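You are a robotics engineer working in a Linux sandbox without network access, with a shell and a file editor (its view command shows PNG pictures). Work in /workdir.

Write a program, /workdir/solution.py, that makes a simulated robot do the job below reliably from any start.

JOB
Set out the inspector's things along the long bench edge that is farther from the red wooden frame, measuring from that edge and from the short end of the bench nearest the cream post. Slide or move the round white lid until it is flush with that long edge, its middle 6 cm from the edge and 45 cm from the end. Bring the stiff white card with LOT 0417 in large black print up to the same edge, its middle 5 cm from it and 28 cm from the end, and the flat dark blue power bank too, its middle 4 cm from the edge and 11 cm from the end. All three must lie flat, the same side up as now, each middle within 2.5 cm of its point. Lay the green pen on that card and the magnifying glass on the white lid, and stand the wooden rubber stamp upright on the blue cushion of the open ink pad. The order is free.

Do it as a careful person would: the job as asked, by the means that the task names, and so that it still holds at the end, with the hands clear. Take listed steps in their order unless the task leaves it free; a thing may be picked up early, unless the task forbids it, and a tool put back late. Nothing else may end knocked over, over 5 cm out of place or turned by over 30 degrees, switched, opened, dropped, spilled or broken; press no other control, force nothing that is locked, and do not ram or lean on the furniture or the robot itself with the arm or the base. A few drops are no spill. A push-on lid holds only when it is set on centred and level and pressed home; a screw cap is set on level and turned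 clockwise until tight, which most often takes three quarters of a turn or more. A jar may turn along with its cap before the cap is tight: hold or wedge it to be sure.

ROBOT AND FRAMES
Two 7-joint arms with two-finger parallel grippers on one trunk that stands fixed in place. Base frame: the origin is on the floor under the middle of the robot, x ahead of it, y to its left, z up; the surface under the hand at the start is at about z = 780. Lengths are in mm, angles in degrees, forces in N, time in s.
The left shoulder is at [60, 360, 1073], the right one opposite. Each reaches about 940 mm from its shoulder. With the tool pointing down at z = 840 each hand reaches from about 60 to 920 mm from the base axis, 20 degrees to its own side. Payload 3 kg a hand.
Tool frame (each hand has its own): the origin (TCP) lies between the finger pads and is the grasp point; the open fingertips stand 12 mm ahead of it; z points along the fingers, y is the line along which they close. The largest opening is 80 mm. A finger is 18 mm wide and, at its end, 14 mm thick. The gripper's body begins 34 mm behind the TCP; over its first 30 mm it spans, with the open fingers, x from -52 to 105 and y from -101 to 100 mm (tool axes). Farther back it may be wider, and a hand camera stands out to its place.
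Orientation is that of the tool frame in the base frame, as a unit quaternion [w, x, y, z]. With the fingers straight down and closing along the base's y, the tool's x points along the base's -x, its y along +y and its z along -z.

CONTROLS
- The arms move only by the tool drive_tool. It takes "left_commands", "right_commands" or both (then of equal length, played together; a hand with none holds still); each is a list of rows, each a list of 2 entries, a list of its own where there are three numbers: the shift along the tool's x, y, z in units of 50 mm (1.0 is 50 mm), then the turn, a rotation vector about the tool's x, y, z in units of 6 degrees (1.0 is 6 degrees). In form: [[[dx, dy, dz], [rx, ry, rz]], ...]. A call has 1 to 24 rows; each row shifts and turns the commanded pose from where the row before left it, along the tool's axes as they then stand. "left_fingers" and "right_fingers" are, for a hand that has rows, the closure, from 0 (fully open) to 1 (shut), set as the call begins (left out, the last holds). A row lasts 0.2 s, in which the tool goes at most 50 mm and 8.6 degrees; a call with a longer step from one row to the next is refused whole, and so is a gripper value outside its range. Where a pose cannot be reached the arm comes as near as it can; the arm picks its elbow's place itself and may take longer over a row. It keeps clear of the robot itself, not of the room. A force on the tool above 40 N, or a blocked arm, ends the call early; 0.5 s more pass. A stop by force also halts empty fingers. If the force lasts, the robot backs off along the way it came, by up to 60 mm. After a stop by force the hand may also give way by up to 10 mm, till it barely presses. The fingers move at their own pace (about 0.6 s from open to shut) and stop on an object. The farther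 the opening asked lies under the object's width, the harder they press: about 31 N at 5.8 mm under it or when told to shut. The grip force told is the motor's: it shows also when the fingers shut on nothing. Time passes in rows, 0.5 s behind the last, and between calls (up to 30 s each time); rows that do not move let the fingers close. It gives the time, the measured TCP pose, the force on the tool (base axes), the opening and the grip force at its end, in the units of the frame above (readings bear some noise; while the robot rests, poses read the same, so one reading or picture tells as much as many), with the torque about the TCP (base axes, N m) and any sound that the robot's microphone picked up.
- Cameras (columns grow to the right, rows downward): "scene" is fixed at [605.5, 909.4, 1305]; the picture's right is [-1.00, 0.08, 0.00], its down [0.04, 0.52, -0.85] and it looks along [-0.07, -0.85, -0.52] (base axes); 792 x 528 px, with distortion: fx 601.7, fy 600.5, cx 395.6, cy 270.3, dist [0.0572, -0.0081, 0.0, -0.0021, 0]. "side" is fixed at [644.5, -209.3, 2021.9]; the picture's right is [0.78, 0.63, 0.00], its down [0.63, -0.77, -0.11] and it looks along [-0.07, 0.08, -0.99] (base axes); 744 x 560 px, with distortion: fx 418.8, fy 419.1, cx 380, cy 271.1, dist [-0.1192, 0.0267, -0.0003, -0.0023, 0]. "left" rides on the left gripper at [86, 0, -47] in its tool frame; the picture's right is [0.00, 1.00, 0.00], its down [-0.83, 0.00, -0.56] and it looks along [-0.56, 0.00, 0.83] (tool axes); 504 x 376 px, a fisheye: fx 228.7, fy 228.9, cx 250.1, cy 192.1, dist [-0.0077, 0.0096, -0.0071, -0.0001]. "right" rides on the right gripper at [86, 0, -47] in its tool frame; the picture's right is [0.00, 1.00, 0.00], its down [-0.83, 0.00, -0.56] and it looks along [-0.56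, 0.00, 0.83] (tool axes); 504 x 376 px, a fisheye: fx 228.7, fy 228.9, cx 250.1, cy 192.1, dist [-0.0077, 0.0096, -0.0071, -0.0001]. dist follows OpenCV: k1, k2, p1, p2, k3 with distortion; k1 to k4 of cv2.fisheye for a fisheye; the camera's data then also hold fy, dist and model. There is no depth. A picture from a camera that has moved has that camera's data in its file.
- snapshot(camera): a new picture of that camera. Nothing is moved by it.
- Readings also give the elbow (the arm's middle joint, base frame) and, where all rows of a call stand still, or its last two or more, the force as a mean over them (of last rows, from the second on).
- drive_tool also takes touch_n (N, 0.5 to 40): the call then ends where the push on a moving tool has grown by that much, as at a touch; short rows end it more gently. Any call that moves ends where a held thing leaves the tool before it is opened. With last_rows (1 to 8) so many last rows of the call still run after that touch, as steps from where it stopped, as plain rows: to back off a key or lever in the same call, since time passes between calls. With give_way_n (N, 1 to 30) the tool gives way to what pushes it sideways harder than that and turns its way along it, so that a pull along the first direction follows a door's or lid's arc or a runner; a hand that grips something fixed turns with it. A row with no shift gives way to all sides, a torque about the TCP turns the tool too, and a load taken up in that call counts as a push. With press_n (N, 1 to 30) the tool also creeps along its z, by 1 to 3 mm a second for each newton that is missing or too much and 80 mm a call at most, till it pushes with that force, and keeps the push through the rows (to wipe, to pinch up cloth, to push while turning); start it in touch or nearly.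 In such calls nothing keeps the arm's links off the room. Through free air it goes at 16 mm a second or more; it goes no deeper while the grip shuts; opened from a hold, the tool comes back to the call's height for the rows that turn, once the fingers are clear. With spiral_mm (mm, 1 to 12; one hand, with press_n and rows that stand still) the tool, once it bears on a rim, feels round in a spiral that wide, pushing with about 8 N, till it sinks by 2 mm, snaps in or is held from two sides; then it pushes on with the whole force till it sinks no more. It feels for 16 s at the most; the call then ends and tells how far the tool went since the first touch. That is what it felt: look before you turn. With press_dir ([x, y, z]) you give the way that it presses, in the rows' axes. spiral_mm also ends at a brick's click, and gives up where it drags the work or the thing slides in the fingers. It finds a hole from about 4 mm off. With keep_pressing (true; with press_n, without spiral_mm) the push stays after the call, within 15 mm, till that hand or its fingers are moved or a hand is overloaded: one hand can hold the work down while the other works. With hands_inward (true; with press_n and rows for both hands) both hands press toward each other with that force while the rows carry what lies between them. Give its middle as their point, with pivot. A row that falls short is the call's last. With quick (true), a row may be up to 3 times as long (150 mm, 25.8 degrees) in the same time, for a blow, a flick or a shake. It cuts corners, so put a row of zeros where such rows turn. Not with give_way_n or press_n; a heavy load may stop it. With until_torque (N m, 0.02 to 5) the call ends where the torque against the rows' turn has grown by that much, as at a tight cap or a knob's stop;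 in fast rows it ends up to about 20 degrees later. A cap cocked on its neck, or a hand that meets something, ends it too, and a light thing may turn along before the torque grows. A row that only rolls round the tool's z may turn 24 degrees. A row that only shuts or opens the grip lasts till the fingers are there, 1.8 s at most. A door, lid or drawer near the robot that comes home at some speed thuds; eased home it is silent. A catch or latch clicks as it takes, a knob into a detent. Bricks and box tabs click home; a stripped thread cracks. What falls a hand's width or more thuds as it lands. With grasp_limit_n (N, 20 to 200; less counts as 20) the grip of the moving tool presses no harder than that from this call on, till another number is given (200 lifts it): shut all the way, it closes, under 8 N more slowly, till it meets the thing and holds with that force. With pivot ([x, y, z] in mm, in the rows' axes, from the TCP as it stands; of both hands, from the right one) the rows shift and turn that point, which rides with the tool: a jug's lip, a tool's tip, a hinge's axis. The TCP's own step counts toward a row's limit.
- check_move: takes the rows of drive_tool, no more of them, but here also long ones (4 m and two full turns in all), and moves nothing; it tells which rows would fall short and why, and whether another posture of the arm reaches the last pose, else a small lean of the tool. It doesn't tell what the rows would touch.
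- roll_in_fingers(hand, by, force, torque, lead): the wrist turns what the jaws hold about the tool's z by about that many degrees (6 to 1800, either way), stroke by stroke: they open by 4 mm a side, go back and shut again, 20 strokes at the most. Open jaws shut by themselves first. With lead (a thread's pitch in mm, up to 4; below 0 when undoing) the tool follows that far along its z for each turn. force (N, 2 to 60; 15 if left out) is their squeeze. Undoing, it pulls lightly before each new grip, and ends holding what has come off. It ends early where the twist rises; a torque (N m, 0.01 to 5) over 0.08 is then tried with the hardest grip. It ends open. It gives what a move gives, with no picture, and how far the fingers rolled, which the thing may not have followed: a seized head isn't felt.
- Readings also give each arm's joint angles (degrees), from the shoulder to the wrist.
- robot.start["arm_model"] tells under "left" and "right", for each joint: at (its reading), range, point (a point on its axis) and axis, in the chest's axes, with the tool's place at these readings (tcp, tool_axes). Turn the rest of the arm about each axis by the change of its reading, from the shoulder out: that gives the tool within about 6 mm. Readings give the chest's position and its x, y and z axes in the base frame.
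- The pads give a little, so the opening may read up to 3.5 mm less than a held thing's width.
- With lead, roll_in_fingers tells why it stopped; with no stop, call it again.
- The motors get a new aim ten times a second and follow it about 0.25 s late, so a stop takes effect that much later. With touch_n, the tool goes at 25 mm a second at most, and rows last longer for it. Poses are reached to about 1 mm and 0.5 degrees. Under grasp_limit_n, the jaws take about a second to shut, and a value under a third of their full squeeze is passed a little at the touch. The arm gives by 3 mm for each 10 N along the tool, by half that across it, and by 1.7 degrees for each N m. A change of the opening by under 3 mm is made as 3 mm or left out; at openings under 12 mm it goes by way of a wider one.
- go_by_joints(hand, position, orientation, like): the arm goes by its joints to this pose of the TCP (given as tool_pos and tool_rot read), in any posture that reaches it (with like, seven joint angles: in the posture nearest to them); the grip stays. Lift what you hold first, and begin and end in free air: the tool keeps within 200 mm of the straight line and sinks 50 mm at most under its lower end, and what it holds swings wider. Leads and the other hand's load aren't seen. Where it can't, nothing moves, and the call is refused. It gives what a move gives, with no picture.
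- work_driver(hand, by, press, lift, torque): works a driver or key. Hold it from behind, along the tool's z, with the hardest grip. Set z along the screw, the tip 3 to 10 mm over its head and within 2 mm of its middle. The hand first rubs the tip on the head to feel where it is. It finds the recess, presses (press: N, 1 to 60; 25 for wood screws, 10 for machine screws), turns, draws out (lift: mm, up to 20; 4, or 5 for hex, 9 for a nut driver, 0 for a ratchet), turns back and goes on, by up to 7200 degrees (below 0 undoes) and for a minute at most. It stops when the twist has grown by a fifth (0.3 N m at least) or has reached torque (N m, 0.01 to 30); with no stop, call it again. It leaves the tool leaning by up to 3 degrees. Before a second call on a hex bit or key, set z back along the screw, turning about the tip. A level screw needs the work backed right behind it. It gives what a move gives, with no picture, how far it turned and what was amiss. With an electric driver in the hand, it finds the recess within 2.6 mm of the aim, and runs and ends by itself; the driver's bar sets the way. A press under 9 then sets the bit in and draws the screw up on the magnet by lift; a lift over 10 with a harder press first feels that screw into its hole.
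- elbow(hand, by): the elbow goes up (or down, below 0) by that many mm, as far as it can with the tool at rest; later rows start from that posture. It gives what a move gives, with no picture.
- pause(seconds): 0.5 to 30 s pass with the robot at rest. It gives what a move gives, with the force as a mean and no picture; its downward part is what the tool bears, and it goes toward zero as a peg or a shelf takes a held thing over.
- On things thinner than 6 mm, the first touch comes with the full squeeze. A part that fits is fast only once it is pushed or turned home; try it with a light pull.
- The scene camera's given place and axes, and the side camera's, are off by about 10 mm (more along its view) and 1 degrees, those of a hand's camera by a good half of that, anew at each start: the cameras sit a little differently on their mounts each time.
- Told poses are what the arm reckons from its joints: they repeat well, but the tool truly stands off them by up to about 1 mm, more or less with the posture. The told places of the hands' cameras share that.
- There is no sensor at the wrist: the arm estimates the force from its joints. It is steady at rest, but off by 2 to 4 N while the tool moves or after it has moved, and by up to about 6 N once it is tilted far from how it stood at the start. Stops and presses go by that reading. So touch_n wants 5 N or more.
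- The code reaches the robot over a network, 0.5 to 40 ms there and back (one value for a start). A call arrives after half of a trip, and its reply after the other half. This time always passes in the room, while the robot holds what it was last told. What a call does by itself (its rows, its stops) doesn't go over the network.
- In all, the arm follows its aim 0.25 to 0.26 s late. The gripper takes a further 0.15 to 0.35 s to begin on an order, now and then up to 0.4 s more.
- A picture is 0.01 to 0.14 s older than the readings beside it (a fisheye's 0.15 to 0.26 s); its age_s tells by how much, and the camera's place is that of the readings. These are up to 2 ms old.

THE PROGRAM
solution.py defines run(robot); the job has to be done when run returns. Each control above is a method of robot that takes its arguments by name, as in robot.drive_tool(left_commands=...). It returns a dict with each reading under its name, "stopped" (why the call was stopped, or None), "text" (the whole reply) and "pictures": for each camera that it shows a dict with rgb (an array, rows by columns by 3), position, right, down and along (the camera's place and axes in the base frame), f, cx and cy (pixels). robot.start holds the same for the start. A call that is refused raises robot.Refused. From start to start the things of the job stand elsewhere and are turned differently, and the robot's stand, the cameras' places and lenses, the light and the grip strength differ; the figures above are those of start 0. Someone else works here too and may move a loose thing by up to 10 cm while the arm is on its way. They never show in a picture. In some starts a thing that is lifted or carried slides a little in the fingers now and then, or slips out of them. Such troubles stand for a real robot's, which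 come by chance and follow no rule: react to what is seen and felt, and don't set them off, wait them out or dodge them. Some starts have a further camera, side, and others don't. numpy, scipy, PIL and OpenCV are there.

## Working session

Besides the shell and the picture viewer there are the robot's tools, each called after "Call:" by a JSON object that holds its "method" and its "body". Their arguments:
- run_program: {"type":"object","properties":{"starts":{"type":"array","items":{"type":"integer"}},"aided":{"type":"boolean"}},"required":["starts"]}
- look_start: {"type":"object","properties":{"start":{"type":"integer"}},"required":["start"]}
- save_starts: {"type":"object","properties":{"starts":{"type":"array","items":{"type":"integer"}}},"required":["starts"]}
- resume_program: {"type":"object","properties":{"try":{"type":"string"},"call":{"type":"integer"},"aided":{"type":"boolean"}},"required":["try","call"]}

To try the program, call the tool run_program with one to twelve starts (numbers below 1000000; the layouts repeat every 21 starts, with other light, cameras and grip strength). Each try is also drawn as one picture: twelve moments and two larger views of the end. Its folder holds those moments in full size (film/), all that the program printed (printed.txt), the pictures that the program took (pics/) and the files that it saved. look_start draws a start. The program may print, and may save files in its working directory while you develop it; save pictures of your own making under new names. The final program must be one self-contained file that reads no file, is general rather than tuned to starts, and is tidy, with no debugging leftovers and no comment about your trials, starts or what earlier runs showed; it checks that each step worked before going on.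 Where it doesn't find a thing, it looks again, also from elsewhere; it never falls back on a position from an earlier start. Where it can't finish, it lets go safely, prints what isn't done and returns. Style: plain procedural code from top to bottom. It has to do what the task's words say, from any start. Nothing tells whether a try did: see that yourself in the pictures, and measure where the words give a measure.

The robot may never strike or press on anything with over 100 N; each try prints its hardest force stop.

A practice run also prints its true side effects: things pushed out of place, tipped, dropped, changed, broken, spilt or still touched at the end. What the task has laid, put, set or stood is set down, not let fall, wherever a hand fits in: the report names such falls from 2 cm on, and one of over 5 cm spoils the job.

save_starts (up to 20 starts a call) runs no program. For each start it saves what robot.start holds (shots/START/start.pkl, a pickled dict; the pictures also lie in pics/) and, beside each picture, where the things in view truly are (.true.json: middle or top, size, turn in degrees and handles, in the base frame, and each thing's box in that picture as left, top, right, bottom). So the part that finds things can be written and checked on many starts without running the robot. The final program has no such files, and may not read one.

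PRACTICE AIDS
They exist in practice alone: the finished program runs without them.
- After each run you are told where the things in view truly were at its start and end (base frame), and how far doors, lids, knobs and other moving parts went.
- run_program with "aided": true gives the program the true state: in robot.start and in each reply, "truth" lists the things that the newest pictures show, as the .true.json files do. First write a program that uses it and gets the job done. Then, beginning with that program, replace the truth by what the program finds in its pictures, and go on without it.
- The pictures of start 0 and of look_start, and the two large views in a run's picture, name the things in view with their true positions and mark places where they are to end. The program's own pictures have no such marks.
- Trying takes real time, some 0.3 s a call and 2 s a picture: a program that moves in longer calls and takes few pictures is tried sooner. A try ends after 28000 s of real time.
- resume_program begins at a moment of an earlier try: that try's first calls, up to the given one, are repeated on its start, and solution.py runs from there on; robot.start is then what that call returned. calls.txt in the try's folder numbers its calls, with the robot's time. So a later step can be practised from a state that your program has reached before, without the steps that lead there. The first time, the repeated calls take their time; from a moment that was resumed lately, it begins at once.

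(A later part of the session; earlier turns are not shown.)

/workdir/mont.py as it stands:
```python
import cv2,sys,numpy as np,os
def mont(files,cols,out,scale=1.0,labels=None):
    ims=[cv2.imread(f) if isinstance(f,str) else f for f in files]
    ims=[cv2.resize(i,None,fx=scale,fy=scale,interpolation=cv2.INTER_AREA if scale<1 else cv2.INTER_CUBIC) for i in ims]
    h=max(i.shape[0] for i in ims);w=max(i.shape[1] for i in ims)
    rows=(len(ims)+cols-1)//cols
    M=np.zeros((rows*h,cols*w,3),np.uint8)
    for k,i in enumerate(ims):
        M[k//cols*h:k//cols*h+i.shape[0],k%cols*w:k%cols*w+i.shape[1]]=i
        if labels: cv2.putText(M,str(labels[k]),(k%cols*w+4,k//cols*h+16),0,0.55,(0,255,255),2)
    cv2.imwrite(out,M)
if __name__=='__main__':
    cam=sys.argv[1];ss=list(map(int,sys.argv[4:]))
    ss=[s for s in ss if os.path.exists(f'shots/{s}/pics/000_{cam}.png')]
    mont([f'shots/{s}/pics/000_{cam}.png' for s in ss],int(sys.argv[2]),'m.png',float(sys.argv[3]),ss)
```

Call:
{"method": "run_program", "body": {"starts": [65,60,70,71,72,73,74,75,76,77,78,79], "aided": true}}

```text
start 65: the program ran to its end; ended at 386 s after 188 calls; force stops 0; side effects: none; picture: runs/021_start65/film.png
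truly, at the start (base frame, mm): lid middle [750.0, 90.0, 785.0], turned 90.0 degrees; bare bench strip top [680.0, -120.0, 780.0], turned 90.0 degrees; inspection card middle [579.0, 317.0, 780.0], turned 90.0 degrees; power bank middle [666.0, 329.0, 787.0], turned 90.0 degrees; pen middle [701.0, -177.0, 785.0], turned -21.0 degrees; magnifying glass middle [661.0, -404.0, 789.0], turned 19.0 degrees; rubber stamp middle [754.0, -266.0, 819.0], turned 179.0 degrees; ink pad top [786.0, -60.0, 794.0], turned 90.0 degrees; ink pad middle [750.0, -60.0, 788.0], turned 90.0 degrees; green-slip bag middle [885.0, -52.0, 895.0], turned 90.0 degrees; rejected pin middle [916.0, -260.0, 788.0], turned 84.0 degrees; blue-slip bag middle [885.0, 112.0, 910.0], turned 90.0 degrees; steel bowl middle [930.0, -260.0, 809.0], turned 90.0 degrees
truly, at the end (base frame, mm): lid middle [613.0, 52.0, 785.0], turned 92.0 degrees; bare bench strip top [680.0, -120.0, 780.0], turned 90.0 degrees; inspection card middle [601.0, 222.0, 780.0], turned 91.0 degrees; power bank middle [589.0, 391.0, 787.0], turned 90.0 degrees; pen middle [598.0, 218.0, 785.0], turned 91.0 degrees; magnifying glass middle [608.0, 43.0, 798.0], turned 60.0 degrees; rubber stamp middle [779.0, -54.0, 833.0], turned 94.0 degrees; ink pad top [786.0, -60.0, 794.0], turned 90.0 degrees
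All six things are set out.
calls 188 time 386.4 tries [3, 4, 3, 4, 2, 3] searches 1

start 60: the program ran to its end; ended at 385 s after 184 calls; force stops 0; side effects: none; picture: runs/021_start60/film.png
truly, at the start (base frame, mm): lid middle [550.0, 90.0, 785.0], turned 90.0 degrees; bare bench strip top [480.0, -120.0, 780.0], turned 90.0 degrees; inspection card middle [407.0, 376.0, 780.0], turned 90.0 degrees; power bank middle [556.0, 233.0, 787.0], turned 90.0 degrees; pen middle [417.0, -160.0, 785.0], turned -158.0 degrees; magnifying glass middle [530.0, -302.0, 789.0], turned -174.0 degrees; rubber stamp middle [420.0, -59.0, 819.0], turned 170.0 degrees; ink pad top [586.0, -60.0, 794.0], turned 90.0 degrees; green-slip bag middle [685.0, -52.0, 895.0], turned 90.0 degrees; blue-slip bag middle [685.0, 112.0, 910.0], turned 90.0 degrees; ink pad middle [550.0, -60.0, 788.0], turned 90.0 degrees; steel bowl middle [730.0, -260.0, 809.0], turned 90.0 degrees; black desk fan cord middle [875.0, 253.0, 813.0]; rejected pin middle [716.0, -260.0, 788.0], turned 84.0 degrees; rejected pin middle [730.0, -258.0, 788.0], turned -85.0 degrees; rejected pin middle [744.0, -263.0, 788.0], turned 98.0 degrees
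truly, at the end (base frame, mm): lid middle [410.0, 49.0, 785.0], turned 90.0 degrees; bare bench strip top [480.0, -120.0, 780.0], turned 90.0 degrees; inspection card middle [401.0, 218.0, 780.0], turned 91.0 degrees; power bank middle [391.0, 398.0, 787.0], turned 90.0 degrees; pen middle [399.0, 217.0, 785.0], turned -89.0 degrees; magnifying glass middle [416.0, 53.0, 798.0], turned -135.0 degrees; rubber stamp middle [580.0, -59.0, 833.0], turned -92.0 degrees; ink pad top [586.0, -60.0, 794.0], turned 90.0 degrees; stud bag middle [468.0, -897.0, 880.0], turned 90.0 degrees; collar bag middle [667.0, -698.0, 815.0], turned 90.0 degrees; blue rag middle [679.0, -720.0, 813.0], its own corners [[742.0, -817.0, 783.0], [767.0, -657.0, 781.0], [630.0, -631.0, 796.0], [592.0, -777.0, 782.0]], 68% lying open
truly, parts that move: fan rotor turns from 0 (shut) to 360 (open) degrees: -0 at the start, -0 to -0 on the way, -0 at the end
All six things are set out.
calls 184 time 385.2 tries [6, 2, 5, 2, 2, 2] searches 0

start 70: the program ran to its end; ended at 1061 s after 495 calls; force stops 0; side effects: none; picture: runs/021_start70/film.png
truly, at the start (base frame, mm): lid middle [550.0, 90.0, 785.0], turned 90.0 degrees; bare bench strip top [480.0, -120.0, 780.0], turned 90.0 degrees; inspection card middle [427.0, 337.0, 780.0], turned 90.0 degrees; power bank middle [574.0, 307.0, 787.0], turned 90.0 degrees; pen middle [402.0, -103.0, 785.0], turned -139.0 degrees; magnifying glass middle [435.0, -369.0, 789.0], turned -124.0 degrees; rubber stamp middle [565.0, -235.0, 819.0], turned -79.0 degrees; ink pad top [537.0, -21.0, 794.0], turned 177.0 degrees; green-slip bag middle [685.0, -52.0, 895.0], turned 90.0 degrees; ink pad middle [535.0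, -57.0, 788.0], turned 177.0 degrees; steel bowl middle [730.0, -260.0, 809.0], turned 90.0 degrees; rejected pin middle [716.0, -260.0, 788.0], turned 84.0 degrees; rejected pin middle [730.0, -258.0, 788.0], turned -85.0 degrees; blue-slip bag middle [685.0, 112.0, 910.0], turned 90.0 degrees; black desk fan plug middle [844.0, 255.0, 915.0], turned 90.0 degrees; rejected pin middle [744.0, -263.0, 788.0], turned 98.0 degrees
truly, at the end (base frame, mm): lid middle [414.0, 49.0, 785.0], turned 91.0 degrees; bare bench strip top [480.0, -120.0, 780.0], turned 90.0 degrees; inspection card middle [400.0, 219.0, 780.0], turned 90.0 degrees; power bank middle [391.0, 388.0, 787.0], turned 90.0 degrees; pen middle [401.0, 218.0, 786.0], turned -90.0 degrees; magnifying glass middle [419.0, -297.0, 789.0], turned -111.0 degrees; rubber stamp middle [536.0, -19.0, 833.0], turned -3.0 degrees; ink pad top [537.0, -21.0, 794.0], turned 177.0 degrees; stud bag middle [468.0, -897.0, 880.0], turned 90.0 degrees; collar bag middle [667.0, -698.0, 815.0], turned 90.0 degrees; blue rag middle [679.0, -720.0, 813.0], its own corners [[742.0, -817.0, 783.0], [767.0, -657.0, 781.0], [630.0, -631.0, 796.0], [592.0, -777.0, 782.0]], 68% lying open
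truly, parts that move: fan rotor turns from 0 (shut) to 360 (open) degrees: -0 at the start, -0 to -0 on the way, -0 at the end
Not done: magnifier
calls 495 time 1061.0 tries [8, 4, 4, 2, 24, 2] searches 0

start 71: the program ran to its end; ended at 399 s after 194 calls; force stops 0; side effects: none; picture: runs/021_start71/film.png
truly, at the start (base frame, mm): lid middle [600.0, 140.0, 785.0], turned 90.0 degrees; bare bench strip top [530.0, -70.0, 780.0], turned 90.0 degrees; inspection card middle [474.0, 415.0, 780.0], turned 90.0 degrees; power bank middle [618.0, 319.0, 787.0], turned 90.0 degrees; pen middle [455.0, -174.0, 785.0], turned 165.0 degrees; magnifying glass middle [592.0, -349.0, 789.0], turned -123.0 degrees; rubber stamp middle [610.0, -166.0, 819.0], turned -174.0 degrees; ink pad top [636.0, -10.0, 794.0], turned 90.0 degrees; ink pad middle [600.0, -10.0, 788.0], turned 90.0 degrees; green-slip bag middle [735.0, -2.0, 895.0], turned 90.0 degrees; blue-slip bag middle [735.0, 162.0, 910.0], turned 90.0 degrees; steel bowl middle [780.0, -210.0, 809.0], turned 90.0 degrees; rejected pin middle [766.0, -210.0, 788.0], turned 84.0 degrees; rejected pin middle [780.0, -208.0, 788.0], turned -85.0 degrees; rejected pin middle [794.0, -213.0, 788.0], turned 98.0 degrees; black desk fan plug middle [894.0, 305.0, 915.0], turned 90.0 degrees
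truly, at the end (base frame, mm): lid middle [463.0, 100.0, 785.0], turned 91.0 degrees; bare bench strip top [530.0, -70.0, 780.0], turned 90.0 degrees; inspection card middle [449.0, 267.0, 780.0], turned 91.0 degrees; power bank middle [439.0, 445.0, 787.0], turned 90.0 degrees; pen middle [452.0, 266.0, 786.0], turned -89.0 degrees; magnifying glass middle [467.0, 108.0, 798.0], turned -120.0 degrees; rubber stamp middle [631.0, -17.0, 833.0], turned -95.0 degrees; ink pad top [636.0, -10.0, 794.0], turned 90.0 degrees; stud bag middle [518.0, -847.0, 880.0], turned 90.0 degrees
truly, parts that move: fan rotor turns from 0 (shut) to 360 (open) degrees: -0 at the start, -0 to -0 on the way, -0 at the end
All six things are set out.
calls 194 time 398.6 tries [6, 2, 4, 4, 2, 2] searches 1

start 72: the program ran to its end; ended at 732 s after 398 calls; force stops 0; side effects: none; picture: runs/021_start72/film.png
truly, at the start (base frame, mm): lid middle [550.0, 90.0, 785.0], turned 90.0 degrees; bare bench strip top [480.0, -120.0, 780.0], turned 90.0 degrees; inspection card middle [424.0, 320.0, 780.0], turned 90.0 degrees; power bank middle [607.0, 310.0, 787.0], turned 90.0 degrees; pen middle [390.0, -130.0, 785.0], turned 90.0 degrees; magnifying glass middle [435.0, -508.0, 789.0], turned -51.0 degrees; rubber stamp middle [581.0, -333.0, 819.0], turned 26.0 degrees; ink pad top [507.0, -118.0, 794.0], turned -5.0 degrees; green-slip bag middle [685.0, -52.0, 895.0], turned 90.0 degrees; blue-slip bag middle [685.0, 112.0, 910.0], turned 90.0 degrees; ink pad middle [510.0, -82.0, 788.0], turned -5.0 degrees; steel bowl middle [730.0, -260.0, 809.0], turned 90.0 degrees; rejected pin middle [716.0, -260.0, 788.0], turned 84.0 degrees; rejected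 pin middle [730.0, -258.0, 788.0], turned -85.0 degrees; rejected pin middle [744.0, -263.0, 788.0], turned 98.0 degrees; black desk fan plug middle [844.0, 255.0, 915.0], turned 90.0 degrees
truly, at the end (base frame, mm): lid middle [413.0, 49.0, 785.0], turned 89.0 degrees; bare bench strip top [480.0, -120.0, 780.0], turned 90.0 degrees; inspection card middle [399.0, 220.0, 780.0], turned 90.0 degrees; power bank middle [390.0, 387.0, 787.0], turned 90.0 degrees; pen middle [403.0, 221.0, 786.0], turned 90.0 degrees; magnifying glass middle [430.0, -516.0, 789.0], turned -38.0 degrees; rubber stamp middle [507.0, -116.0, 833.0], turned -6.0 degrees; ink pad top [507.0, -118.0, 794.0], turned -5.0 degrees; stud bag middle [468.0, -897.0, 880.0], turned 90.0 degrees; collar bag middle [667.0, -698.0, 815.0], turned 90.0 degrees; blue rag middle [679.0, -720.0, 813.0], its own corners [[742.0, -817.0, 783.0], [767.0, -657.0, 781.0], [630.0, -631.0, 796.0], [592.0, -777.0, 782.0]], 68% lying open
truly, parts that move: fan rotor turns from 0 (shut) to 360 (open) degrees: -0 at the start, -0 to -0 on the way, -0 at the end
Not done: magnifier
calls 398 time 732.1 tries [6, 2, 4, 2, 24, 2] searches 0

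start 73: the program ran to its end; ended at 574 s after 268 calls; force stops 1, the hardest at 40 N; side effects: stamp tipped; picture: runs/021_start73/film.png
truly, at the start (base frame, mm): lid middle [550.0, 40.0, 785.0], turned 90.0 degrees; bare bench strip top [480.0, -170.0, 780.0], turned 90.0 degrees; inspection card middle [431.0, 376.0, 780.0], turned 90.0 degrees; power bank middle [564.0, 389.0, 787.0], turned 90.0 degrees; pen middle [418.0, -203.0, 785.0], turned 8.0 degrees; magnifying glass middle [551.0, -474.0, 789.0], turned -162.0 degrees; rubber stamp middle [604.0, -238.0, 819.0], turned 116.0 degrees; ink pad top [586.0, -110.0, 794.0], turned 90.0 degrees; green-slip bag middle [685.0, -102.0, 895.0], turned 90.0 degrees; ink pad middle [550.0, -110.0, 788.0], turned 90.0 degrees; blue-slip bag middle [685.0, 62.0, 910.0], turned 90.0 degrees; black desk fan plug middle [844.0, 205.0, 915.0], turned 90.0 degrees; steel bowl middle [730.0, -310.0, 809.0], turned 90.0 degrees; rejected pin middle [716.0, -310.0, 788.0], turned 84.0 degrees; rejected pin middle [730.0, -308.0, 788.0], turned -85.0 degrees; rejected pin middle [744.0, -313.0, 788.0], turned 98.0 degrees
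truly, at the end (base frame, mm): lid middle [412.0, 3.0, 785.0], turned 92.0 degrees; bare bench strip top [480.0, -170.0, 780.0], turned 90.0 degrees; inspection card middle [401.0, 171.0, 780.0], turned 91.0 degrees; power bank middle [390.0, 341.0, 787.0], turned 90.0 degrees; pen middle [403.0, 168.0, 786.0], turned 91.0 degrees; magnifying glass middle [415.0, 9.0, 798.0], turned -105.0 degrees; rubber stamp middle [500.0, -235.0, 795.0], turned 108.0 degrees; ink pad top [586.0, -110.0, 794.0], turned 90.0 degrees; stud bag middle [468.0, -947.0, 880.0], turned 90.0 degrees
Not done: stamp
calls 268 time 574.3 tries [8, 2, 5, 2, 2, 3] searches 2

start 74: the program ran to its end; ended at 385 s after 189 calls; force stops 0; side effects: none; picture: runs/021_start74/film.png
truly, at the start (base frame, mm): lid middle [550.0, 90.0, 785.0], turned 90.0 degrees; bare bench strip top [480.0, -120.0, 780.0], turned 90.0 degrees; inspection card middle [408.0, 389.0, 780.0], turned 90.0 degrees; power bank middle [540.0, 429.0, 787.0], turned 90.0 degrees; pen middle [363.0, -121.0, 785.0], turned -89.0 degrees; magnifying glass middle [466.0, -241.0, 789.0], turned -92.0 degrees; rubber stamp middle [615.0, -347.0, 819.0], turned -81.0 degrees; ink pad top [490.0, -42.0, 794.0], turned -94.0 degrees; green-slip bag middle [685.0, -52.0, 895.0], turned 90.0 degrees; steel bowl middle [730.0, -260.0, 809.0], turned 90.0 degrees; ink pad middle [526.0, -45.0, 788.0], turned -94.0 degrees; rejected pin middle [716.0, -260.0, 788.0], turned 84.0 degrees; rejected pin middle [730.0, -258.0, 788.0], turned -85.0 degrees; blue-slip bag middle [685.0, 112.0, 910.0], turned 90.0 degrees; rejected pin middle [744.0, -263.0, 788.0], turned 98.0 degrees; black desk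 fan plug middle [844.0, 255.0, 915.0], turned 90.0 degrees
truly, at the end (base frame, mm): lid middle [411.0, 61.0, 785.0], turned 90.0 degrees; bare bench strip top [480.0, -120.0, 780.0], turned 90.0 degrees; inspection card middle [402.0, 219.0, 780.0], turned 91.0 degrees; power bank middle [389.0, 398.0, 787.0], turned 90.0 degrees; pen middle [400.0, 221.0, 786.0], turned -89.0 degrees; magnifying glass middle [413.0, 67.0, 798.0], turned -105.0 degrees; rubber stamp middle [490.0, -42.0, 833.0], turned -94.0 degrees; ink pad top [490.0, -42.0, 794.0], turned -94.0 degrees; stud bag middle [468.0, -897.0, 880.0], turned 90.0 degrees; collar bag middle [667.0, -698.0, 815.0], turned 90.0 degrees; blue rag middle [679.0, -720.0, 813.0], its own corners [[742.0, -817.0, 783.0], [767.0, -657.0, 781.0], [630.0, -631.0, 796.0], [592.0, -777.0, 782.0]], 68% lying open
All six things are set out.
calls 189 time 384.6 tries [6, 2, 5, 2, 2, 2] searches 0

start 75: the program ran to its end; ended at 354 s after 173 calls; force stops 0; side effects: none; picture: runs/021_start75/film.png
truly, at the start (base frame, mm): lid middle [600.0, 140.0, 785.0], turned 90.0 degrees; bare bench strip top [530.0, -70.0, 780.0], turned 90.0 degrees; inspection card middle [480.0, 402.0, 780.0], turned 90.0 degrees; power bank middle [641.0, 378.0, 787.0], turned 90.0 degrees; pen middle [440.0, -80.0, 785.0], turned 90.0 degrees; magnifying glass middle [534.0, -397.0, 789.0], turned 43.0 degrees; rubber stamp middle [590.0, -123.0, 819.0], turned 25.0 degrees; ink pad top [617.0, -5.0, 794.0], turned 101.0 degrees; ink pad middle [581.0, -12.0, 788.0], turned 101.0 degrees; green-slip bag middle [735.0, -3.0, 895.0], turned 90.0 degrees; blue-slip bag middle [735.0, 161.0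, 910.0], turned 90.0 degrees; black desk fan plug middle [894.0, 305.0, 915.0], turned 90.0 degrees; rejected pin middle [766.0, -210.0, 788.0], turned 84.0 degrees; steel bowl middle [780.0, -210.0, 809.0], turned 90.0 degrees; rejected pin middle [780.0, -208.0, 788.0], turned -85.0 degrees; rejected pin middle [794.0, -213.0, 788.0], turned 98.0 degrees
truly, at the end (base frame, mm): lid middle [463.0, 100.0, 785.0], turned 93.0 degrees; bare bench strip top [530.0, -70.0, 780.0], turned 90.0 degrees; inspection card middle [450.0, 266.0, 780.0], turned 91.0 degrees; power bank middle [441.0, 444.0, 787.0], turned 90.0 degrees; pen middle [453.0, 267.0, 786.0], turned 91.0 degrees; magnifying glass middle [459.0, 95.0, 798.0], turned 60.0 degrees; rubber stamp middle [612.0, -6.0, 833.0], turned 100.0 degrees; ink pad top [617.0, -5.0, 794.0], turned 101.0 degrees; stud bag middle [517.0, -847.0, 880.0], turned 90.0 degrees
truly, parts that move: fan rotor turns from 0 (shut) to 360 (open) degrees: -0 at the start, -0 to -0 on the way, -0 at the end
All six things are set out.
calls 173 time 354.3 tries [5, 2, 4, 2, 2, 2] searches 0

start 76: the program ran to its end; ended at 369 s after 192 calls; force stops 1, the hardest at 40 N; side effects: none; picture: runs/021_start76/film.png
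truly, at the start (base frame, mm): lid middle [550.0, 90.0, 785.0], turned 90.0 degrees; bare bench strip top [480.0, -120.0, 780.0], turned 90.0 degrees; inspection card middle [421.0, 315.0, 780.0], turned 90.0 degrees; power bank middle [574.0, 254.0, 787.0], turned 90.0 degrees; pen middle [408.0, -111.0, 785.0], turned 77.0 degrees; magnifying glass middle [432.0, -342.0, 789.0], turned 3.0 degrees; rubber stamp middle [568.0, -356.0, 819.0], turned -107.0 degrees; ink pad top [567.0, -106.0, 794.0], turned -176.0 degrees; blue-slip bag middle [685.0, 111.0, 910.0], turned 90.0 degrees; black desk fan plug middle [844.0, 255.0, 915.0], turned 90.0 degrees; ink pad middle [569.0, -142.0, 788.0], turned -176.0 degrees; green-slip bag middle [685.0, -53.0, 895.0], turned 90.0 degrees; steel bowl middle [730.0, -260.0, 809.0], turned 90.0 degrees; black desk fan cord middle [875.0, 253.0, 813.0]; rejected pin middle [716.0, -260.0, 788.0], turned 84.0 degrees; rejected pin middle [730.0, -258.0, 788.0], turned -85.0 degrees
truly, at the end (base frame, mm): lid middle [413.0, 50.0, 785.0], turned 90.0 degrees; bare bench strip top [480.0, -120.0, 780.0], turned 90.0 degrees; inspection card middle [399.0, 222.0, 780.0], turned 90.0 degrees; power bank middle [391.0, 389.0, 787.0], turned 89.0 degrees; pen middle [402.0, 223.0, 786.0], turned 90.0 degrees; magnifying glass middle [409.0, 43.0, 798.0], turned 60.0 degrees; rubber stamp middle [568.0, -108.0, 833.0], turned 180.0 degrees; ink pad top [567.0, -106.0, 794.0], turned -176.0 degrees; stud bag middle [467.0, -897.0, 880.0], turned 90.0 degrees; collar bag middle [667.0, -699.0, 815.0], turned 90.0 degrees; blue rag middle [679.0, -721.0, 813.0], its own corners [[742.0, -817.0, 783.0], [767.0, -658.0, 781.0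], [630.0, -631.0, 796.0], [592.0, -778.0, 782.0]], 68% lying open
truly, parts that move: fan rotor turns from 0 (shut) to 360 (open) degrees: -0 at the start, -0 to -0 on the way, -0 at the end
All six things are set out.
calls 192 time 368.9 tries [4, 2, 4, 2, 6, 2] searches 0

start 77: the program ran to its end; ended at 364 s after 180 calls; force stops 0; side effects: none; picture: runs/021_start77/film.png
truly, at the start (base frame, mm): lid middle [550.0, 90.0, 785.0], turned 90.0 degrees; bare bench strip top [480.0, -120.0, 780.0], turned 90.0 degrees; inspection card middle [432.0, 288.0, 780.0], turned 90.0 degrees; power bank middle [602.0, 365.0, 787.0], turned 90.0 degrees; pen middle [359.0, -223.0, 785.0], turned -90.0 degrees; magnifying glass middle [439.0, -364.0, 789.0], turned -82.0 degrees; rubber stamp middle [578.0, -248.0, 819.0], turned 109.0 degrees; ink pad top [484.0, -93.0, 794.0], turned -117.0 degrees; green-slip bag middle [685.0, -52.0, 895.0], turned 90.0 degrees; blue-slip bag middle [685.0, 112.0, 910.0], turned 90.0 degrees; ink pad middle [516.0, -110.0, 788.0], turned -117.0 degrees; steel bowl middle [730.0, -260.0, 809.0], turned 90.0 degrees; rejected pin middle [716.0, -260.0, 788.0], turned 84.0 degrees; rejected pin middle [730.0, -258.0, 788.0], turned -85.0 degrees; rejected pin middle [744.0, -263.0, 788.0], turned 98.0 degrees; black desk fan plug middle [844.0, 255.0, 915.0], turned 90.0 degrees
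truly, at the end (base frame, mm): lid middle [411.0, 47.0, 785.0], turned 91.0 degrees; bare bench strip top [480.0, -120.0, 780.0], turned 90.0 degrees; inspection card middle [402.0, 219.0, 780.0], turned 90.0 degrees; power bank middle [392.0, 387.0, 787.0], turned 89.0 degrees; pen middle [397.0, 221.0, 785.0], turned -90.0 degrees; magnifying glass middle [415.0, 56.0, 798.0], turned -105.0 degrees; rubber stamp middle [484.0, -93.0, 833.0], turned 62.0 degrees; ink pad top [484.0, -93.0, 794.0], turned -117.0 degrees; stud bag middle [468.0, -897.0, 880.0], turned 90.0 degrees; collar bag middle [667.0, -698.0, 815.0], turned 90.0 degrees; blue rag middle [679.0, -720.0, 813.0], its own corners [[742.0, -817.0, 783.0], [767.0, -657.0, 781.0], [630.0, -631.0, 796.0], [592.0, -777.0, 782.0]], 68% lying open
truly, parts that move: fan rotor turns from 0 (shut) to 360 (open) degrees: -0 at the start, -0 to -0 on the way, -0 at the end
All six things are set out.
calls 180 time 363.5 tries [6, 2, 4, 2, 2, 2] searches 0

start 78: the program ran to its end; ended at 357 s after 172 calls; force stops 0; side effects: none; picture: runs/021_start78/film.png
truly, at the start (base frame, mm): lid middle [750.0, 90.0, 785.0], turned 90.0 degrees; bare bench strip top [680.0, -120.0, 780.0], turned 90.0 degrees; inspection card middle [660.0, 348.0, 780.0], turned 90.0 degrees; power bank middle [788.0, 382.0, 787.0], turned 90.0 degrees; pen middle [601.0, -142.0, 785.0], turned -126.0 degrees; magnifying glass middle [636.0, -359.0, 789.0], turned -78.0 degrees; rubber stamp middle [799.0, -297.0, 819.0], turned -175.0 degrees; ink pad top [758.0, -139.0, 794.0], turned 25.0 degrees; ink pad middle [743.0, -106.0, 788.0], turned 25.0 degrees; green-slip bag middle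 [885.0, -52.0, 895.0], turned 90.0 degrees; blue-slip bag middle [885.0, 112.0, 910.0], turned 90.0 degrees; rejected pin middle [916.0, -260.0, 788.0], turned 84.0 degrees; steel bowl middle [930.0, -260.0, 809.0], turned 90.0 degrees; rejected pin middle [930.0, -258.0, 788.0], turned -85.0 degrees; rejected pin middle [944.0, -263.0, 788.0], turned 98.0 degrees
truly, at the end (base frame, mm): lid middle [612.0, 54.0, 785.0], turned 92.0 degrees; bare bench strip top [680.0, -120.0, 780.0], turned 90.0 degrees; inspection card middle [602.0, 221.0, 780.0], turned 90.0 degrees; power bank middle [589.0, 400.0, 787.0], turned 90.0 degrees; pen middle [599.0, 224.0, 786.0], turned -90.0 degrees; magnifying glass middle [613.0, 59.0, 798.0], turned -104.0 degrees; rubber stamp middle [758.0, -141.0, 833.0], turned -157.0 degrees; ink pad top [758.0, -139.0, 794.0], turned 25.0 degrees
truly, parts that move: fan rotor turns from 0 (shut) to 360 (open) degrees: -0 at the start, -0 to -0 on the way, -0 at the end
All six things are set out.
calls 172 time 356.9 tries [4, 2, 4, 2, 4, 2] searches 0

start 79: the program ran to its end; ended at 380 s after 180 calls; force stops 0; side effects: none; picture: runs/021_start79/film.png
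truly, at the start (base frame, mm): lid middle [600.0, 90.0, 785.0], turned 90.0 degrees; bare bench strip top [530.0, -120.0, 780.0], turned 90.0 degrees; inspection card middle [661.0, 356.0, 780.0], turned 90.0 degrees; power bank middle [525.0, 405.0, 787.0], turned 90.0 degrees; pen middle [501.0, -173.0, 785.0], turned -12.0 degrees; magnifying glass middle [530.0, -529.0, 789.0], turned 138.0 degrees; rubber stamp middle [494.0, -289.0, 819.0], turned 39.0 degrees; ink pad top [636.0, -60.0, 794.0], turned 90.0 degrees; green-slip bag middle [735.0, -52.0, 895.0], turned 90.0 degrees; ink pad middle [600.0, -60.0, 788.0], turned 90.0 degrees; steel bowl middle [780.0, -260.0, 809.0], turned 90.0 degrees; rejected pin middle [766.0, -260.0, 788.0], turned 84.0 degrees; rejected pin middle [780.0, -258.0, 788.0], turned -85.0 degrees; blue-slip bag middle [735.0, 112.0, 910.0], turned 90.0 degrees; rejected pin middle [794.0, -263.0, 788.0], turned 98.0 degrees; black desk fan plug middle [894.0, 255.0, 915.0], turned 90.0 degrees
truly, at the end (base frame, mm): lid middle [462.0, 50.0, 785.0], turned 91.0 degrees; bare bench strip top [530.0, -120.0, 780.0], turned 90.0 degrees; inspection card middle [451.0, 219.0, 780.0], turned 91.0 degrees; power bank middle [439.0, 390.0, 787.0], turned 90.0 degrees; pen middle [451.0, 222.0, 786.0], turned -90.0 degrees; magnifying glass middle [460.0, 42.0, 798.0], turned 75.0 degrees; rubber stamp middle [632.0, -52.0, 833.0], turned 94.0 degrees; ink pad top [636.0, -60.0, 794.0], turned 90.0 degrees; stud bag middle [518.0, -897.0, 880.0], turned 90.0 degrees
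truly, parts that move: fan rotor turns from 0 (shut) to 360 (open) degrees: -0 at the start, -0 to -0 on the way, -0 at the end
All six things are set out.
calls 180 time 380.1 tries [4, 2, 5, 2, 2, 2] searches 0
```

```bash
cd /workdir && python3 ev.py 021 | cut -c1-330; grep -n "PLAN magn" runs/021_start72/dev.txt | head -3 | cut -c1-200; n=$(grep -n "PLAN magn" runs/021_start72/dev.txt | head -1 | cut -d: -f1); sed -n "$n,+48p" runs/021_start72/dev.txt | cut -c1-190
```

```text
60 OK   385.2   [6, 2, 5, 2, 2, 2]   | 
65 OK   386.4   [3, 4, 3, 4, 2, 3] searches 1 | miss:pen moved pen 56mm -9deg
70 Not done: magnifier   1061.0   [8, 4, 4, 2, 24, 2]   | 96:power:SLIP moved magnifier 74mm 13deg look#29 err magnifier 79 look#30 err magnifier 87 look#32 err magnifier 90 look#34 err magnifier 88 look#36 err magnifier 90 look#38 err magnifier 90 look#40 err magnifier 89 look#42 err magnifier 89 look#44 err magnifier 89 look#4
71 OK   398.6   [6, 2, 4, 4, 2, 2] searches 1 | moved pen 103mm -4deg miss:pen
72 Not done: magnifier   732.1   [6, 2, 4, 2, 24, 2]   | look#24 err magnifier 79 look#26 err magnifier 80 look#28 err magnifier 79 look#30 err magnifier 80 look#32 err magnifier 79 look#34 err magnifier 79 look#36 err magnifier 79 look#38 err magnifier 79 look#40 err magnifier 79 look#42 err magnifier 79 look#44 err magnifier 8
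73 Not done: stamp   574.3   [8, 2, 5, 2, 2, 3] searches 2 | 69:lid: stopped in row 10 (left hand): the force on the tool passed its limit at 40 N (the readin TILT stamp 89.0 198:stamp:SLIP miss:stamp look#41 err stamp 27 miss:stamp
74 OK   384.6   [6, 2, 5, 2, 2, 2]   | look#10 err pen 7
75 OK   354.3   [5, 2, 4, 2, 2, 2]   | 
76 OK   368.9   [4, 2, 4, 2, 6, 2]   | 81:power: stopped in row 8 (left hand): the force on the tool passed its limit at 40 N (the reading 127:magnifier:SLIP 142:magnifier:SLIP
77 OK   363.5   [6, 2, 4, 2, 2, 2]   | 
78 OK   356.9   [4, 2, 4, 2, 4, 2]   | moved magnifier 99mm -7deg
79 OK   380.1   [4, 2, 5, 2, 2, 2]   | 
160:PLAN magnifier right m15.0 c5.0 from [ 37.5 952.1] [ 14.  132.4   0. ] to [ 58.5 464.6] [23.5 75.   0. ] spot [ 60.6 456.9] 75 ('route', [], 44) 0.7s
164:PLAN magnifier right m15.0 c3.1 from [ 38.2 952.7] [ 14.  131.5   0. ] to [ 58.5 464.6] [23.5 75.   0. ] spot [ 60.6 456.9] 75 ('route', [], 44) 1.0s
176:PLAN magnifier right m15.0 c3.0 from [ 37.8 951.8] [ 14.  130.2   0. ] to [ 58.5 464.6] [23.5 75.   0. ] spot [ 60.6 456.9] 75 ('route', [], 44) 0.7s
PLAN magnifier right m15.0 c5.0 from [ 37.5 952.1] [ 14.  132.4   0. ] to [ 58.5 464.6] [23.5 75.   0. ] spot [ 60.6 456.9] 75 ('route', [], 44) 0.7s
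    133 t289 l n22  [ 329.9  579.9 1050.6] F [-0.6  0.6  3.1] gap 35.7 q7 -31.2  
    134 t294 r n23 {'right_fingers': 0.44999999999999996} [ 388.7 -453.3  904.5] F [ 0.  -1.2  0.4] gap 43.9 q7 -124.1  
  look#24 magnifier [ 32.9 946.7] z0 y131 e[-51.   59.9]
PLAN magnifier right m15.0 c3.1 from [ 38.2 952.7] [ 14.  131.5   0. ] to [ 58.5 464.6] [23.5 75.   0. ] spot [ 60.6 456.9] 75 ('route', [], 44) 1.0s
    136 t297 r n3 {'right_fingers': 0.44999999999999996} [ 388.6 -453.4  905.7] F [1.5 0.1 0. ] gap 43.9 q7 -123.6  
    137 t300 r n4 {'touch_n': 9} [ 389.5 -454.4  830.2] F [0.2 0.9 0.9] gap 43.9 q7 -146.3  
  close#25 magnifier True score 0.68 shift 1.1 true 78.7
    139 t302 r n1 {'touch_n': 9} [ 389.3 -454.1  817.6] F [1.6 0.4 1.3] gap 43.9 q7 -165.9  
    140 t304 r n7 {'touch_n': 9} [ 389.4 -453.9  800.6] F [0.9 0.  3.3] gap 43.9 q7 -177.2  
    141 t306 r n6 {'touch_n': 5} [ 389.1 -453.9  793.9] F [0.9 0.1 1.6] gap 43.9 q7 -180.3  
    142 t308 r n3 {'right_fingers': 1.0} [ 389.8 -453.8  794. ] F [ 1.3 -0.4  1.1] gap 24.4 q7 -180.1  
    143 t309 r n3 {'right_fingers': 0.44999999999999996} [ 389.8 -453.7  794. ] F [ 1.7 -0.4  1.1] gap 43.5 q7 -180.1  
    144 t312 r n8  [ 389.  -453.9  905.3] F [ 1.5 -0.2 -0.1] gap 43.5 q7 -120.6  
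    145 t313 r n3  [ 384.5 -448.1  904.7] F [ 0.7 -0.1 -0.8] gap 43.5 q7 -119.6  
  look#26 magnifier [ 32.7 945.7] z0 y130 e[-51.2  60.9]
PLAN magnifier right m15.0 c3.0 from [ 37.8 951.8] [ 14.  130.2   0. ] to [ 58.5 464.6] [23.5 75.   0. ] spot [ 60.6 456.9] 75 ('route', [], 44) 0.7s
    147 t315 r n3 {'right_fingers': 0.44999999999999996} [ 389.2 -453.4  904.7] F [-0.6  1.  -0.7] gap 43.5 q7 -120.1  
    148 t319 r n4 {'touch_n': 9} [ 389.  -452.6  830.8] F [ 3.1 -0.3  0.9] gap 43.5 q7 -139.7  
  close#27 magnifier True score 0.68 shift 1.0 true 79.6
    150 t320 r n1 {'touch_n': 9} [ 388.6 -453.7  817.5] F [ 0.5 -0.2  1.4] gap 43.5 q7 -161.9  
    151 t322 r n7 {'touch_n': 9} [ 389.3 -453.   800.6] F [0.8 0.  1.6] gap 43.5 q7 -173.8  
    152 t324 r n6 {'touch_n': 5} [ 388.6 -452.9  794. ] F [ 1.6 -0.3  1.5] gap 43.5 q7 -176.5  
    153 t326 r n3 {'right_fingers': 1.0} [ 388.6 -453.1  794.1] F [1.9 0.  1. ] gap 24.3 q7 -176.6  
    154 t327 r n3 {'right_fingers': 0.44999999999999996} [ 388.6 -453.1  794.1] F [1.8 0.1 0.9] gap 44.2 q7 -176.6  
    155 t329 r n8  [ 388.7 -453.6  905.6] F [ 2.2 -2.3  0.4] gap 44.2 q7 -121.7  
    156 t330 r n3  [ 384.  -447.3  904.5] F [ 2.2 -1.8  0.5] gap 44.2 q7 -120.6  
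  look#28 magnifier [ 31.9 946.8] z0 y131 e[-51.9  59.9]
PLAN magnifier right m15.0 c3.1 from [ 37.2 952.8] [ 14.  130.9   0. ] to [ 58.5 464.6] [23.5 75.   0. ] spot [ 60.6 456.9] 75 ('route', [], 44) 0.9s
    158 t333 r n3 {'right_fingers': 0.44999999999999996} [ 388.1 -453.3  904.8] F [-0.1  0.9  0.2] gap 44.2 q7 -121.6  
    159 t337 r n4 {'touch_n': 9} [ 388.9 -455.5  830.8] F [1.9 0.6 1.9] gap 44.2 q7 -143.3  
  close#29 magnifier True score 0.68 shift 1.3 true 79.2
    161 t339 r n1 {'touch_n': 9} [ 388.5 -452.9  817.4] F [ 0.9 -0.6  1.8] gap 44.2 q7 -163.2  
    162 t340 r n7 {'touch_n': 9} [ 388.1 -453.9  801.6] F [1.4 0.5 1.1] gap 44.2 q7 -174.7  
    163 t342 r n7 {'touch_n': 5} [ 388.3 -454.5  793.5] F [ 1.4 -0.3  1. ] gap 44.2 q7 -179.2  
    164 t344 r n3 {'right_fingers': 1.0} [ 388.3 -454.6  793.6] F [ 1.1 -0.7  1.5] gap 24.4 q7 -179.2  
    165 t346 r n3 {'right_fingers': 0.44999999999999996} [ 388.3 -454.6  793.6] F [ 1.3 -0.4  1. ] gap 44.5 q7 -179.2  
    166 t348 r n8  [ 389.4 -455.2  905.2] F [ 1.3  0.5 -0.4] gap 44.5 q7 -121.0  
    167 t349 r n3  [ 382.8 -447.3  905.1] F [ 1.7 -0.4  1.1] gap 44.5 q7 -119.6  
  look#30 magnifier [ 31.9 947.4] z0 y131 e[-52.   60.3]
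PLAN magnifier right m15.0 c3.0 from [ 37.2 953.4] [ 14.  131.3   0. ] to [ 58.5 464.6] [23.5 75.   0. ] spot [ 60.6 456.9] 75 ('route', [], 44) 0.8s
    169 t352 r n3 {'right_fingers': 0.44999999999999996} [ 388.8 -455.4  905.4] F [0.6 1.4 0.4] gap 44.5 q7 -121.5  
    170 t355 r n4 {'touch_n': 9} [ 387.8 -454.4  829.9] F [1.  0.9 2.8] gap 44.5 q7 -142.7  
  close#31 magnifier True score 0.69 shift 1.9 true 79.6
    172 t357 r n1 {'touch_n': 9} [ 388.5 -454.6  817.4] F [ 1.1 -0.4  1.2] gap 44.5 q7 -159.4  
    173 t359 r n7 {'touch_n': 9} [ 388.4 -454.8  801.3] F [1.  0.3 3.2] gap 44.5 q7 -170.1  
    174 t361 r n7 {'touch_n': 5} [ 388.  -454.6  794.6] F [ 1.4 -0.2  2. ] gap 44.5 q7 -173.2  
    175 t362 r n3 {'right_fingers': 1.0} [ 388.  -454.6  794.6] F [ 1.4 -0.3  2.1] gap 24.4 q7 -173.3  
    176 t364 r n3 {'right_fingers': 0.44999999999999996} [ 388.  -454.6  794.6] F [ 1.3 -0.3  2.1] gap 44.5 q7 -173.3  
```

```bash
cd /workdir && python3 rv.py 021,72,24,magn 021,72,25,magn 021,70,29,magn 021,70,31,magn; n=$(grep -n "PLAN magn" runs/021_start70/dev.txt | head -1 | cut -d: -f1); sed -n "$n,+40p" runs/021_start70/dev.txt | cut -c1-170
```

```text
PLAN magnifier right m15.0 c3.1 from [ 89.2 860.8] [14.  55.6  0. ] to [ 71. 435.] [23.5 60.   0. ] spot [ 67.  441.9] 240 ('route', [], 44) 0.6s
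    151 t308 r n17 {'right_fingers': 0.44999999999999996} [ 438.5 -362.7  905.6] F [-1.2  0.5  0.2] gap 43.9 q7 -53.4  
  look#27 magnifier [ 84.4 866.7] z0 y236 e[0.4 0.4]
PLAN magnifier right m15.0 c1.6 from [ 88.9 860.1] [14.  55.6  0. ] to [ 71. 435.] [23.5 60.   0. ] spot [ 67.  441.9] 240 ('route', [], 44) 1.2s
    153 t311 r n3 {'right_fingers': 0.44999999999999996} [ 440.4 -361.8  905.5] F [-1.1 -1.2 -0.2] gap 43.9 q7 -53.4  
      TRUE magnifier [ 435. -369.  789. -124.    0.] -> [ 419. -297.  789. -111.    0.]
    154 t314 r n4 {'touch_n': 9} [ 440.3 -362.   829.6] F [-1.   0.   1.2] gap 43.9 q7 -57.7  
  close#28 magnifier False score 0.21 shift 9.6 true 73.5
    156 t317 r n6  [ 440.2 -362.   905.1] F [-1.8 -0.2 -2.6] gap 43.9 q7 -54.6  
    157 t318 r n3  [ 440.3 -361.9  905.1] F [-1.2 -0.4 -2.5] gap 43.9 q7 -53.8  
  look#29 magnifier [ -1.9 832.7] z0 y347 e[-69.9 -37.6]
PLAN magnifier right m9.3 c9.9 from [ -9.7 830.9] [ 14. -13.   0.] to [ 55.  462.7] [23.5 60.   0. ] spot [ 59.  455.8] 60 ('route', [[35.0, 831.0], [35.0, 463.0]], 44) 1
    159 t325 r n17 {'right_fingers': 0.44999999999999996} [ 340.7 -333.5  905.5] F [-1.9  0.2  0.1] gap 43.9 q7 48.9  
  look#30 magnifier [ -4.5 843.9] z0 y360 e[-72.5 -48.8]
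PLAN magnifier right m7.8 c10.8 from [-12.5 843.9] [14.   0.4  0. ] to [ 55.  462.7] [23.5 60.   0. ] spot [ 59.  455.8] 60 ('route', [[65.0, 844.0], [65.0, 463.0]], 44) 
    161 t328 r n5 {'right_fingers': 0.44999999999999996} [ 338.1 -346.3  904.1] F [-1.1  1.1 -0.4] gap 43.9 q7 34.8  
    162 t330 r n4 {'touch_n': 9} [ 338.8 -345.5  858.2] F [ 0.4 -0.8  1. ] gap 43.9 q7 39.3  
  close#31 magnifier True score 0.66 shift 0.4 true 87.4
    164 t331 r n3 {'touch_n': 9} [ 338.7 -345.5  858.3] F [ 0.2 -0.7  0.9] gap 43.9 q7 39.3  
    165 t336 r n23 {'touch_n': 9} [ 338.3 -346.   852.3] F [ 0.4 -0.2  0.8] gap 43.9 q7 38.8  
    166 t341 r n24 {'touch_n': 5} [ 338.6 -346.   850.6] F [-0.4  0.1  0.4] gap 43.9 q7 38.8  
    167 t346 r n24 {'touch_n': 5} [ 338.6 -346.   850.6] F [-0.5  0.1  0.4] gap 43.9 q7 38.8  
    168 t347 r n1 {'touch_n': 5} [ 338.6 -346.   850.6] F [-0.5  0.3  0.2] gap 43.9 q7 38.8  
    169 t349 r n3 {'right_fingers': 1.0} [ 338.6 -345.9  850.6] F [-0.5  0.2  0.3] gap 0.0 q7 38.8  
    170 t350 r n3 {'right_fingers': 0.44999999999999996} [ 338.6 -346.   850.6] F [-0.6  0.3  0.5] gap 43.9 q7 38.8  
    171 t352 r n5  [ 338.1 -345.9  905.3] F [-2.4 -0.2 -1. ] gap 43.9 q7 36.5  
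    172 t353 r n3  [ 347.  -345.7  904.6] F [-2.8 -0.5 -1.1] gap 43.9 q7 36.9  
  look#32 magnifier [ -5.4 846.3] z0 y362 e[-73.4 -51.3]
PLAN magnifier right m7.5 c10.5 from [-13.4 846.6] [14.   2.3  0. ] to [ 55.  462.7] [23.5 60.   0. ] spot [ 59.  455.8] 60 ('route', [[65.0, 847.0], [65.0, 463.0]], 44) 
    174 t356 r n3 {'right_fingers': 0.44999999999999996} [ 337.9 -348.2  904.4] F [-0.7 -0.7  1.2] gap 43.9 q7 34.0  
    175 t358 r n4 {'touch_n': 9} [ 337.2 -349.1  874.5] F [-1.9 -0.6  1.2] gap 43.9 q7 36.4  
  close#33 magnifier True score 0.68 shift 1.1 true 89.6
    177 t359 r n3 {'touch_n': 9} [ 337.2 -349.   874.6] F [-1.8 -0.7  1.1] gap 43.9 q7 36.4  
    178 t364 r n24 {'touch_n': 9} [ 337.3 -348.7  870.9] F [-1.2 -0.4  0.8] gap 43.9 q7 37.1  
    179 t366 r n6 {'touch_n': 9} [ 337.3 -348.7  870.9] F [-1.2 -0.6  1. ] gap 43.9 q7 37.1  
    180 t371 r n24 {'touch_n': 5} [ 337.3 -348.7  870.9] F [-1.2 -0.7  0.8] gap 43.9 q7 37.1  
    181 t376 r n24 {'touch_n': 5} [ 337.3 -348.7  870.9] F [-1.2 -0.6  0.9] gap 43.9 q7 37.1  
    182 t380 r n17 {'touch_n': 5} [ 337.3 -348.7  870.9] F [-1.1 -0.7  0.9] gap 43.9 q7 37.1  
    183 t382 r n3 {'right_fingers': 1.0} [ 337.4 -348.7  871. ] F [-1.6 -0.6  1.2] gap 0.0 q7 37.2  
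    184 t384 r n3 {'right_fingers': 0.44999999999999996} [ 337.3 -348.7  871. ] F [-1.5 -0.5  1.1] gap 43.9 q7 37.2  
    185 t385 r n4  [ 337.4 -349.3  905.3] F [-2.2 -0.8 -1.6] gap 43.9 q7 34.2  
```

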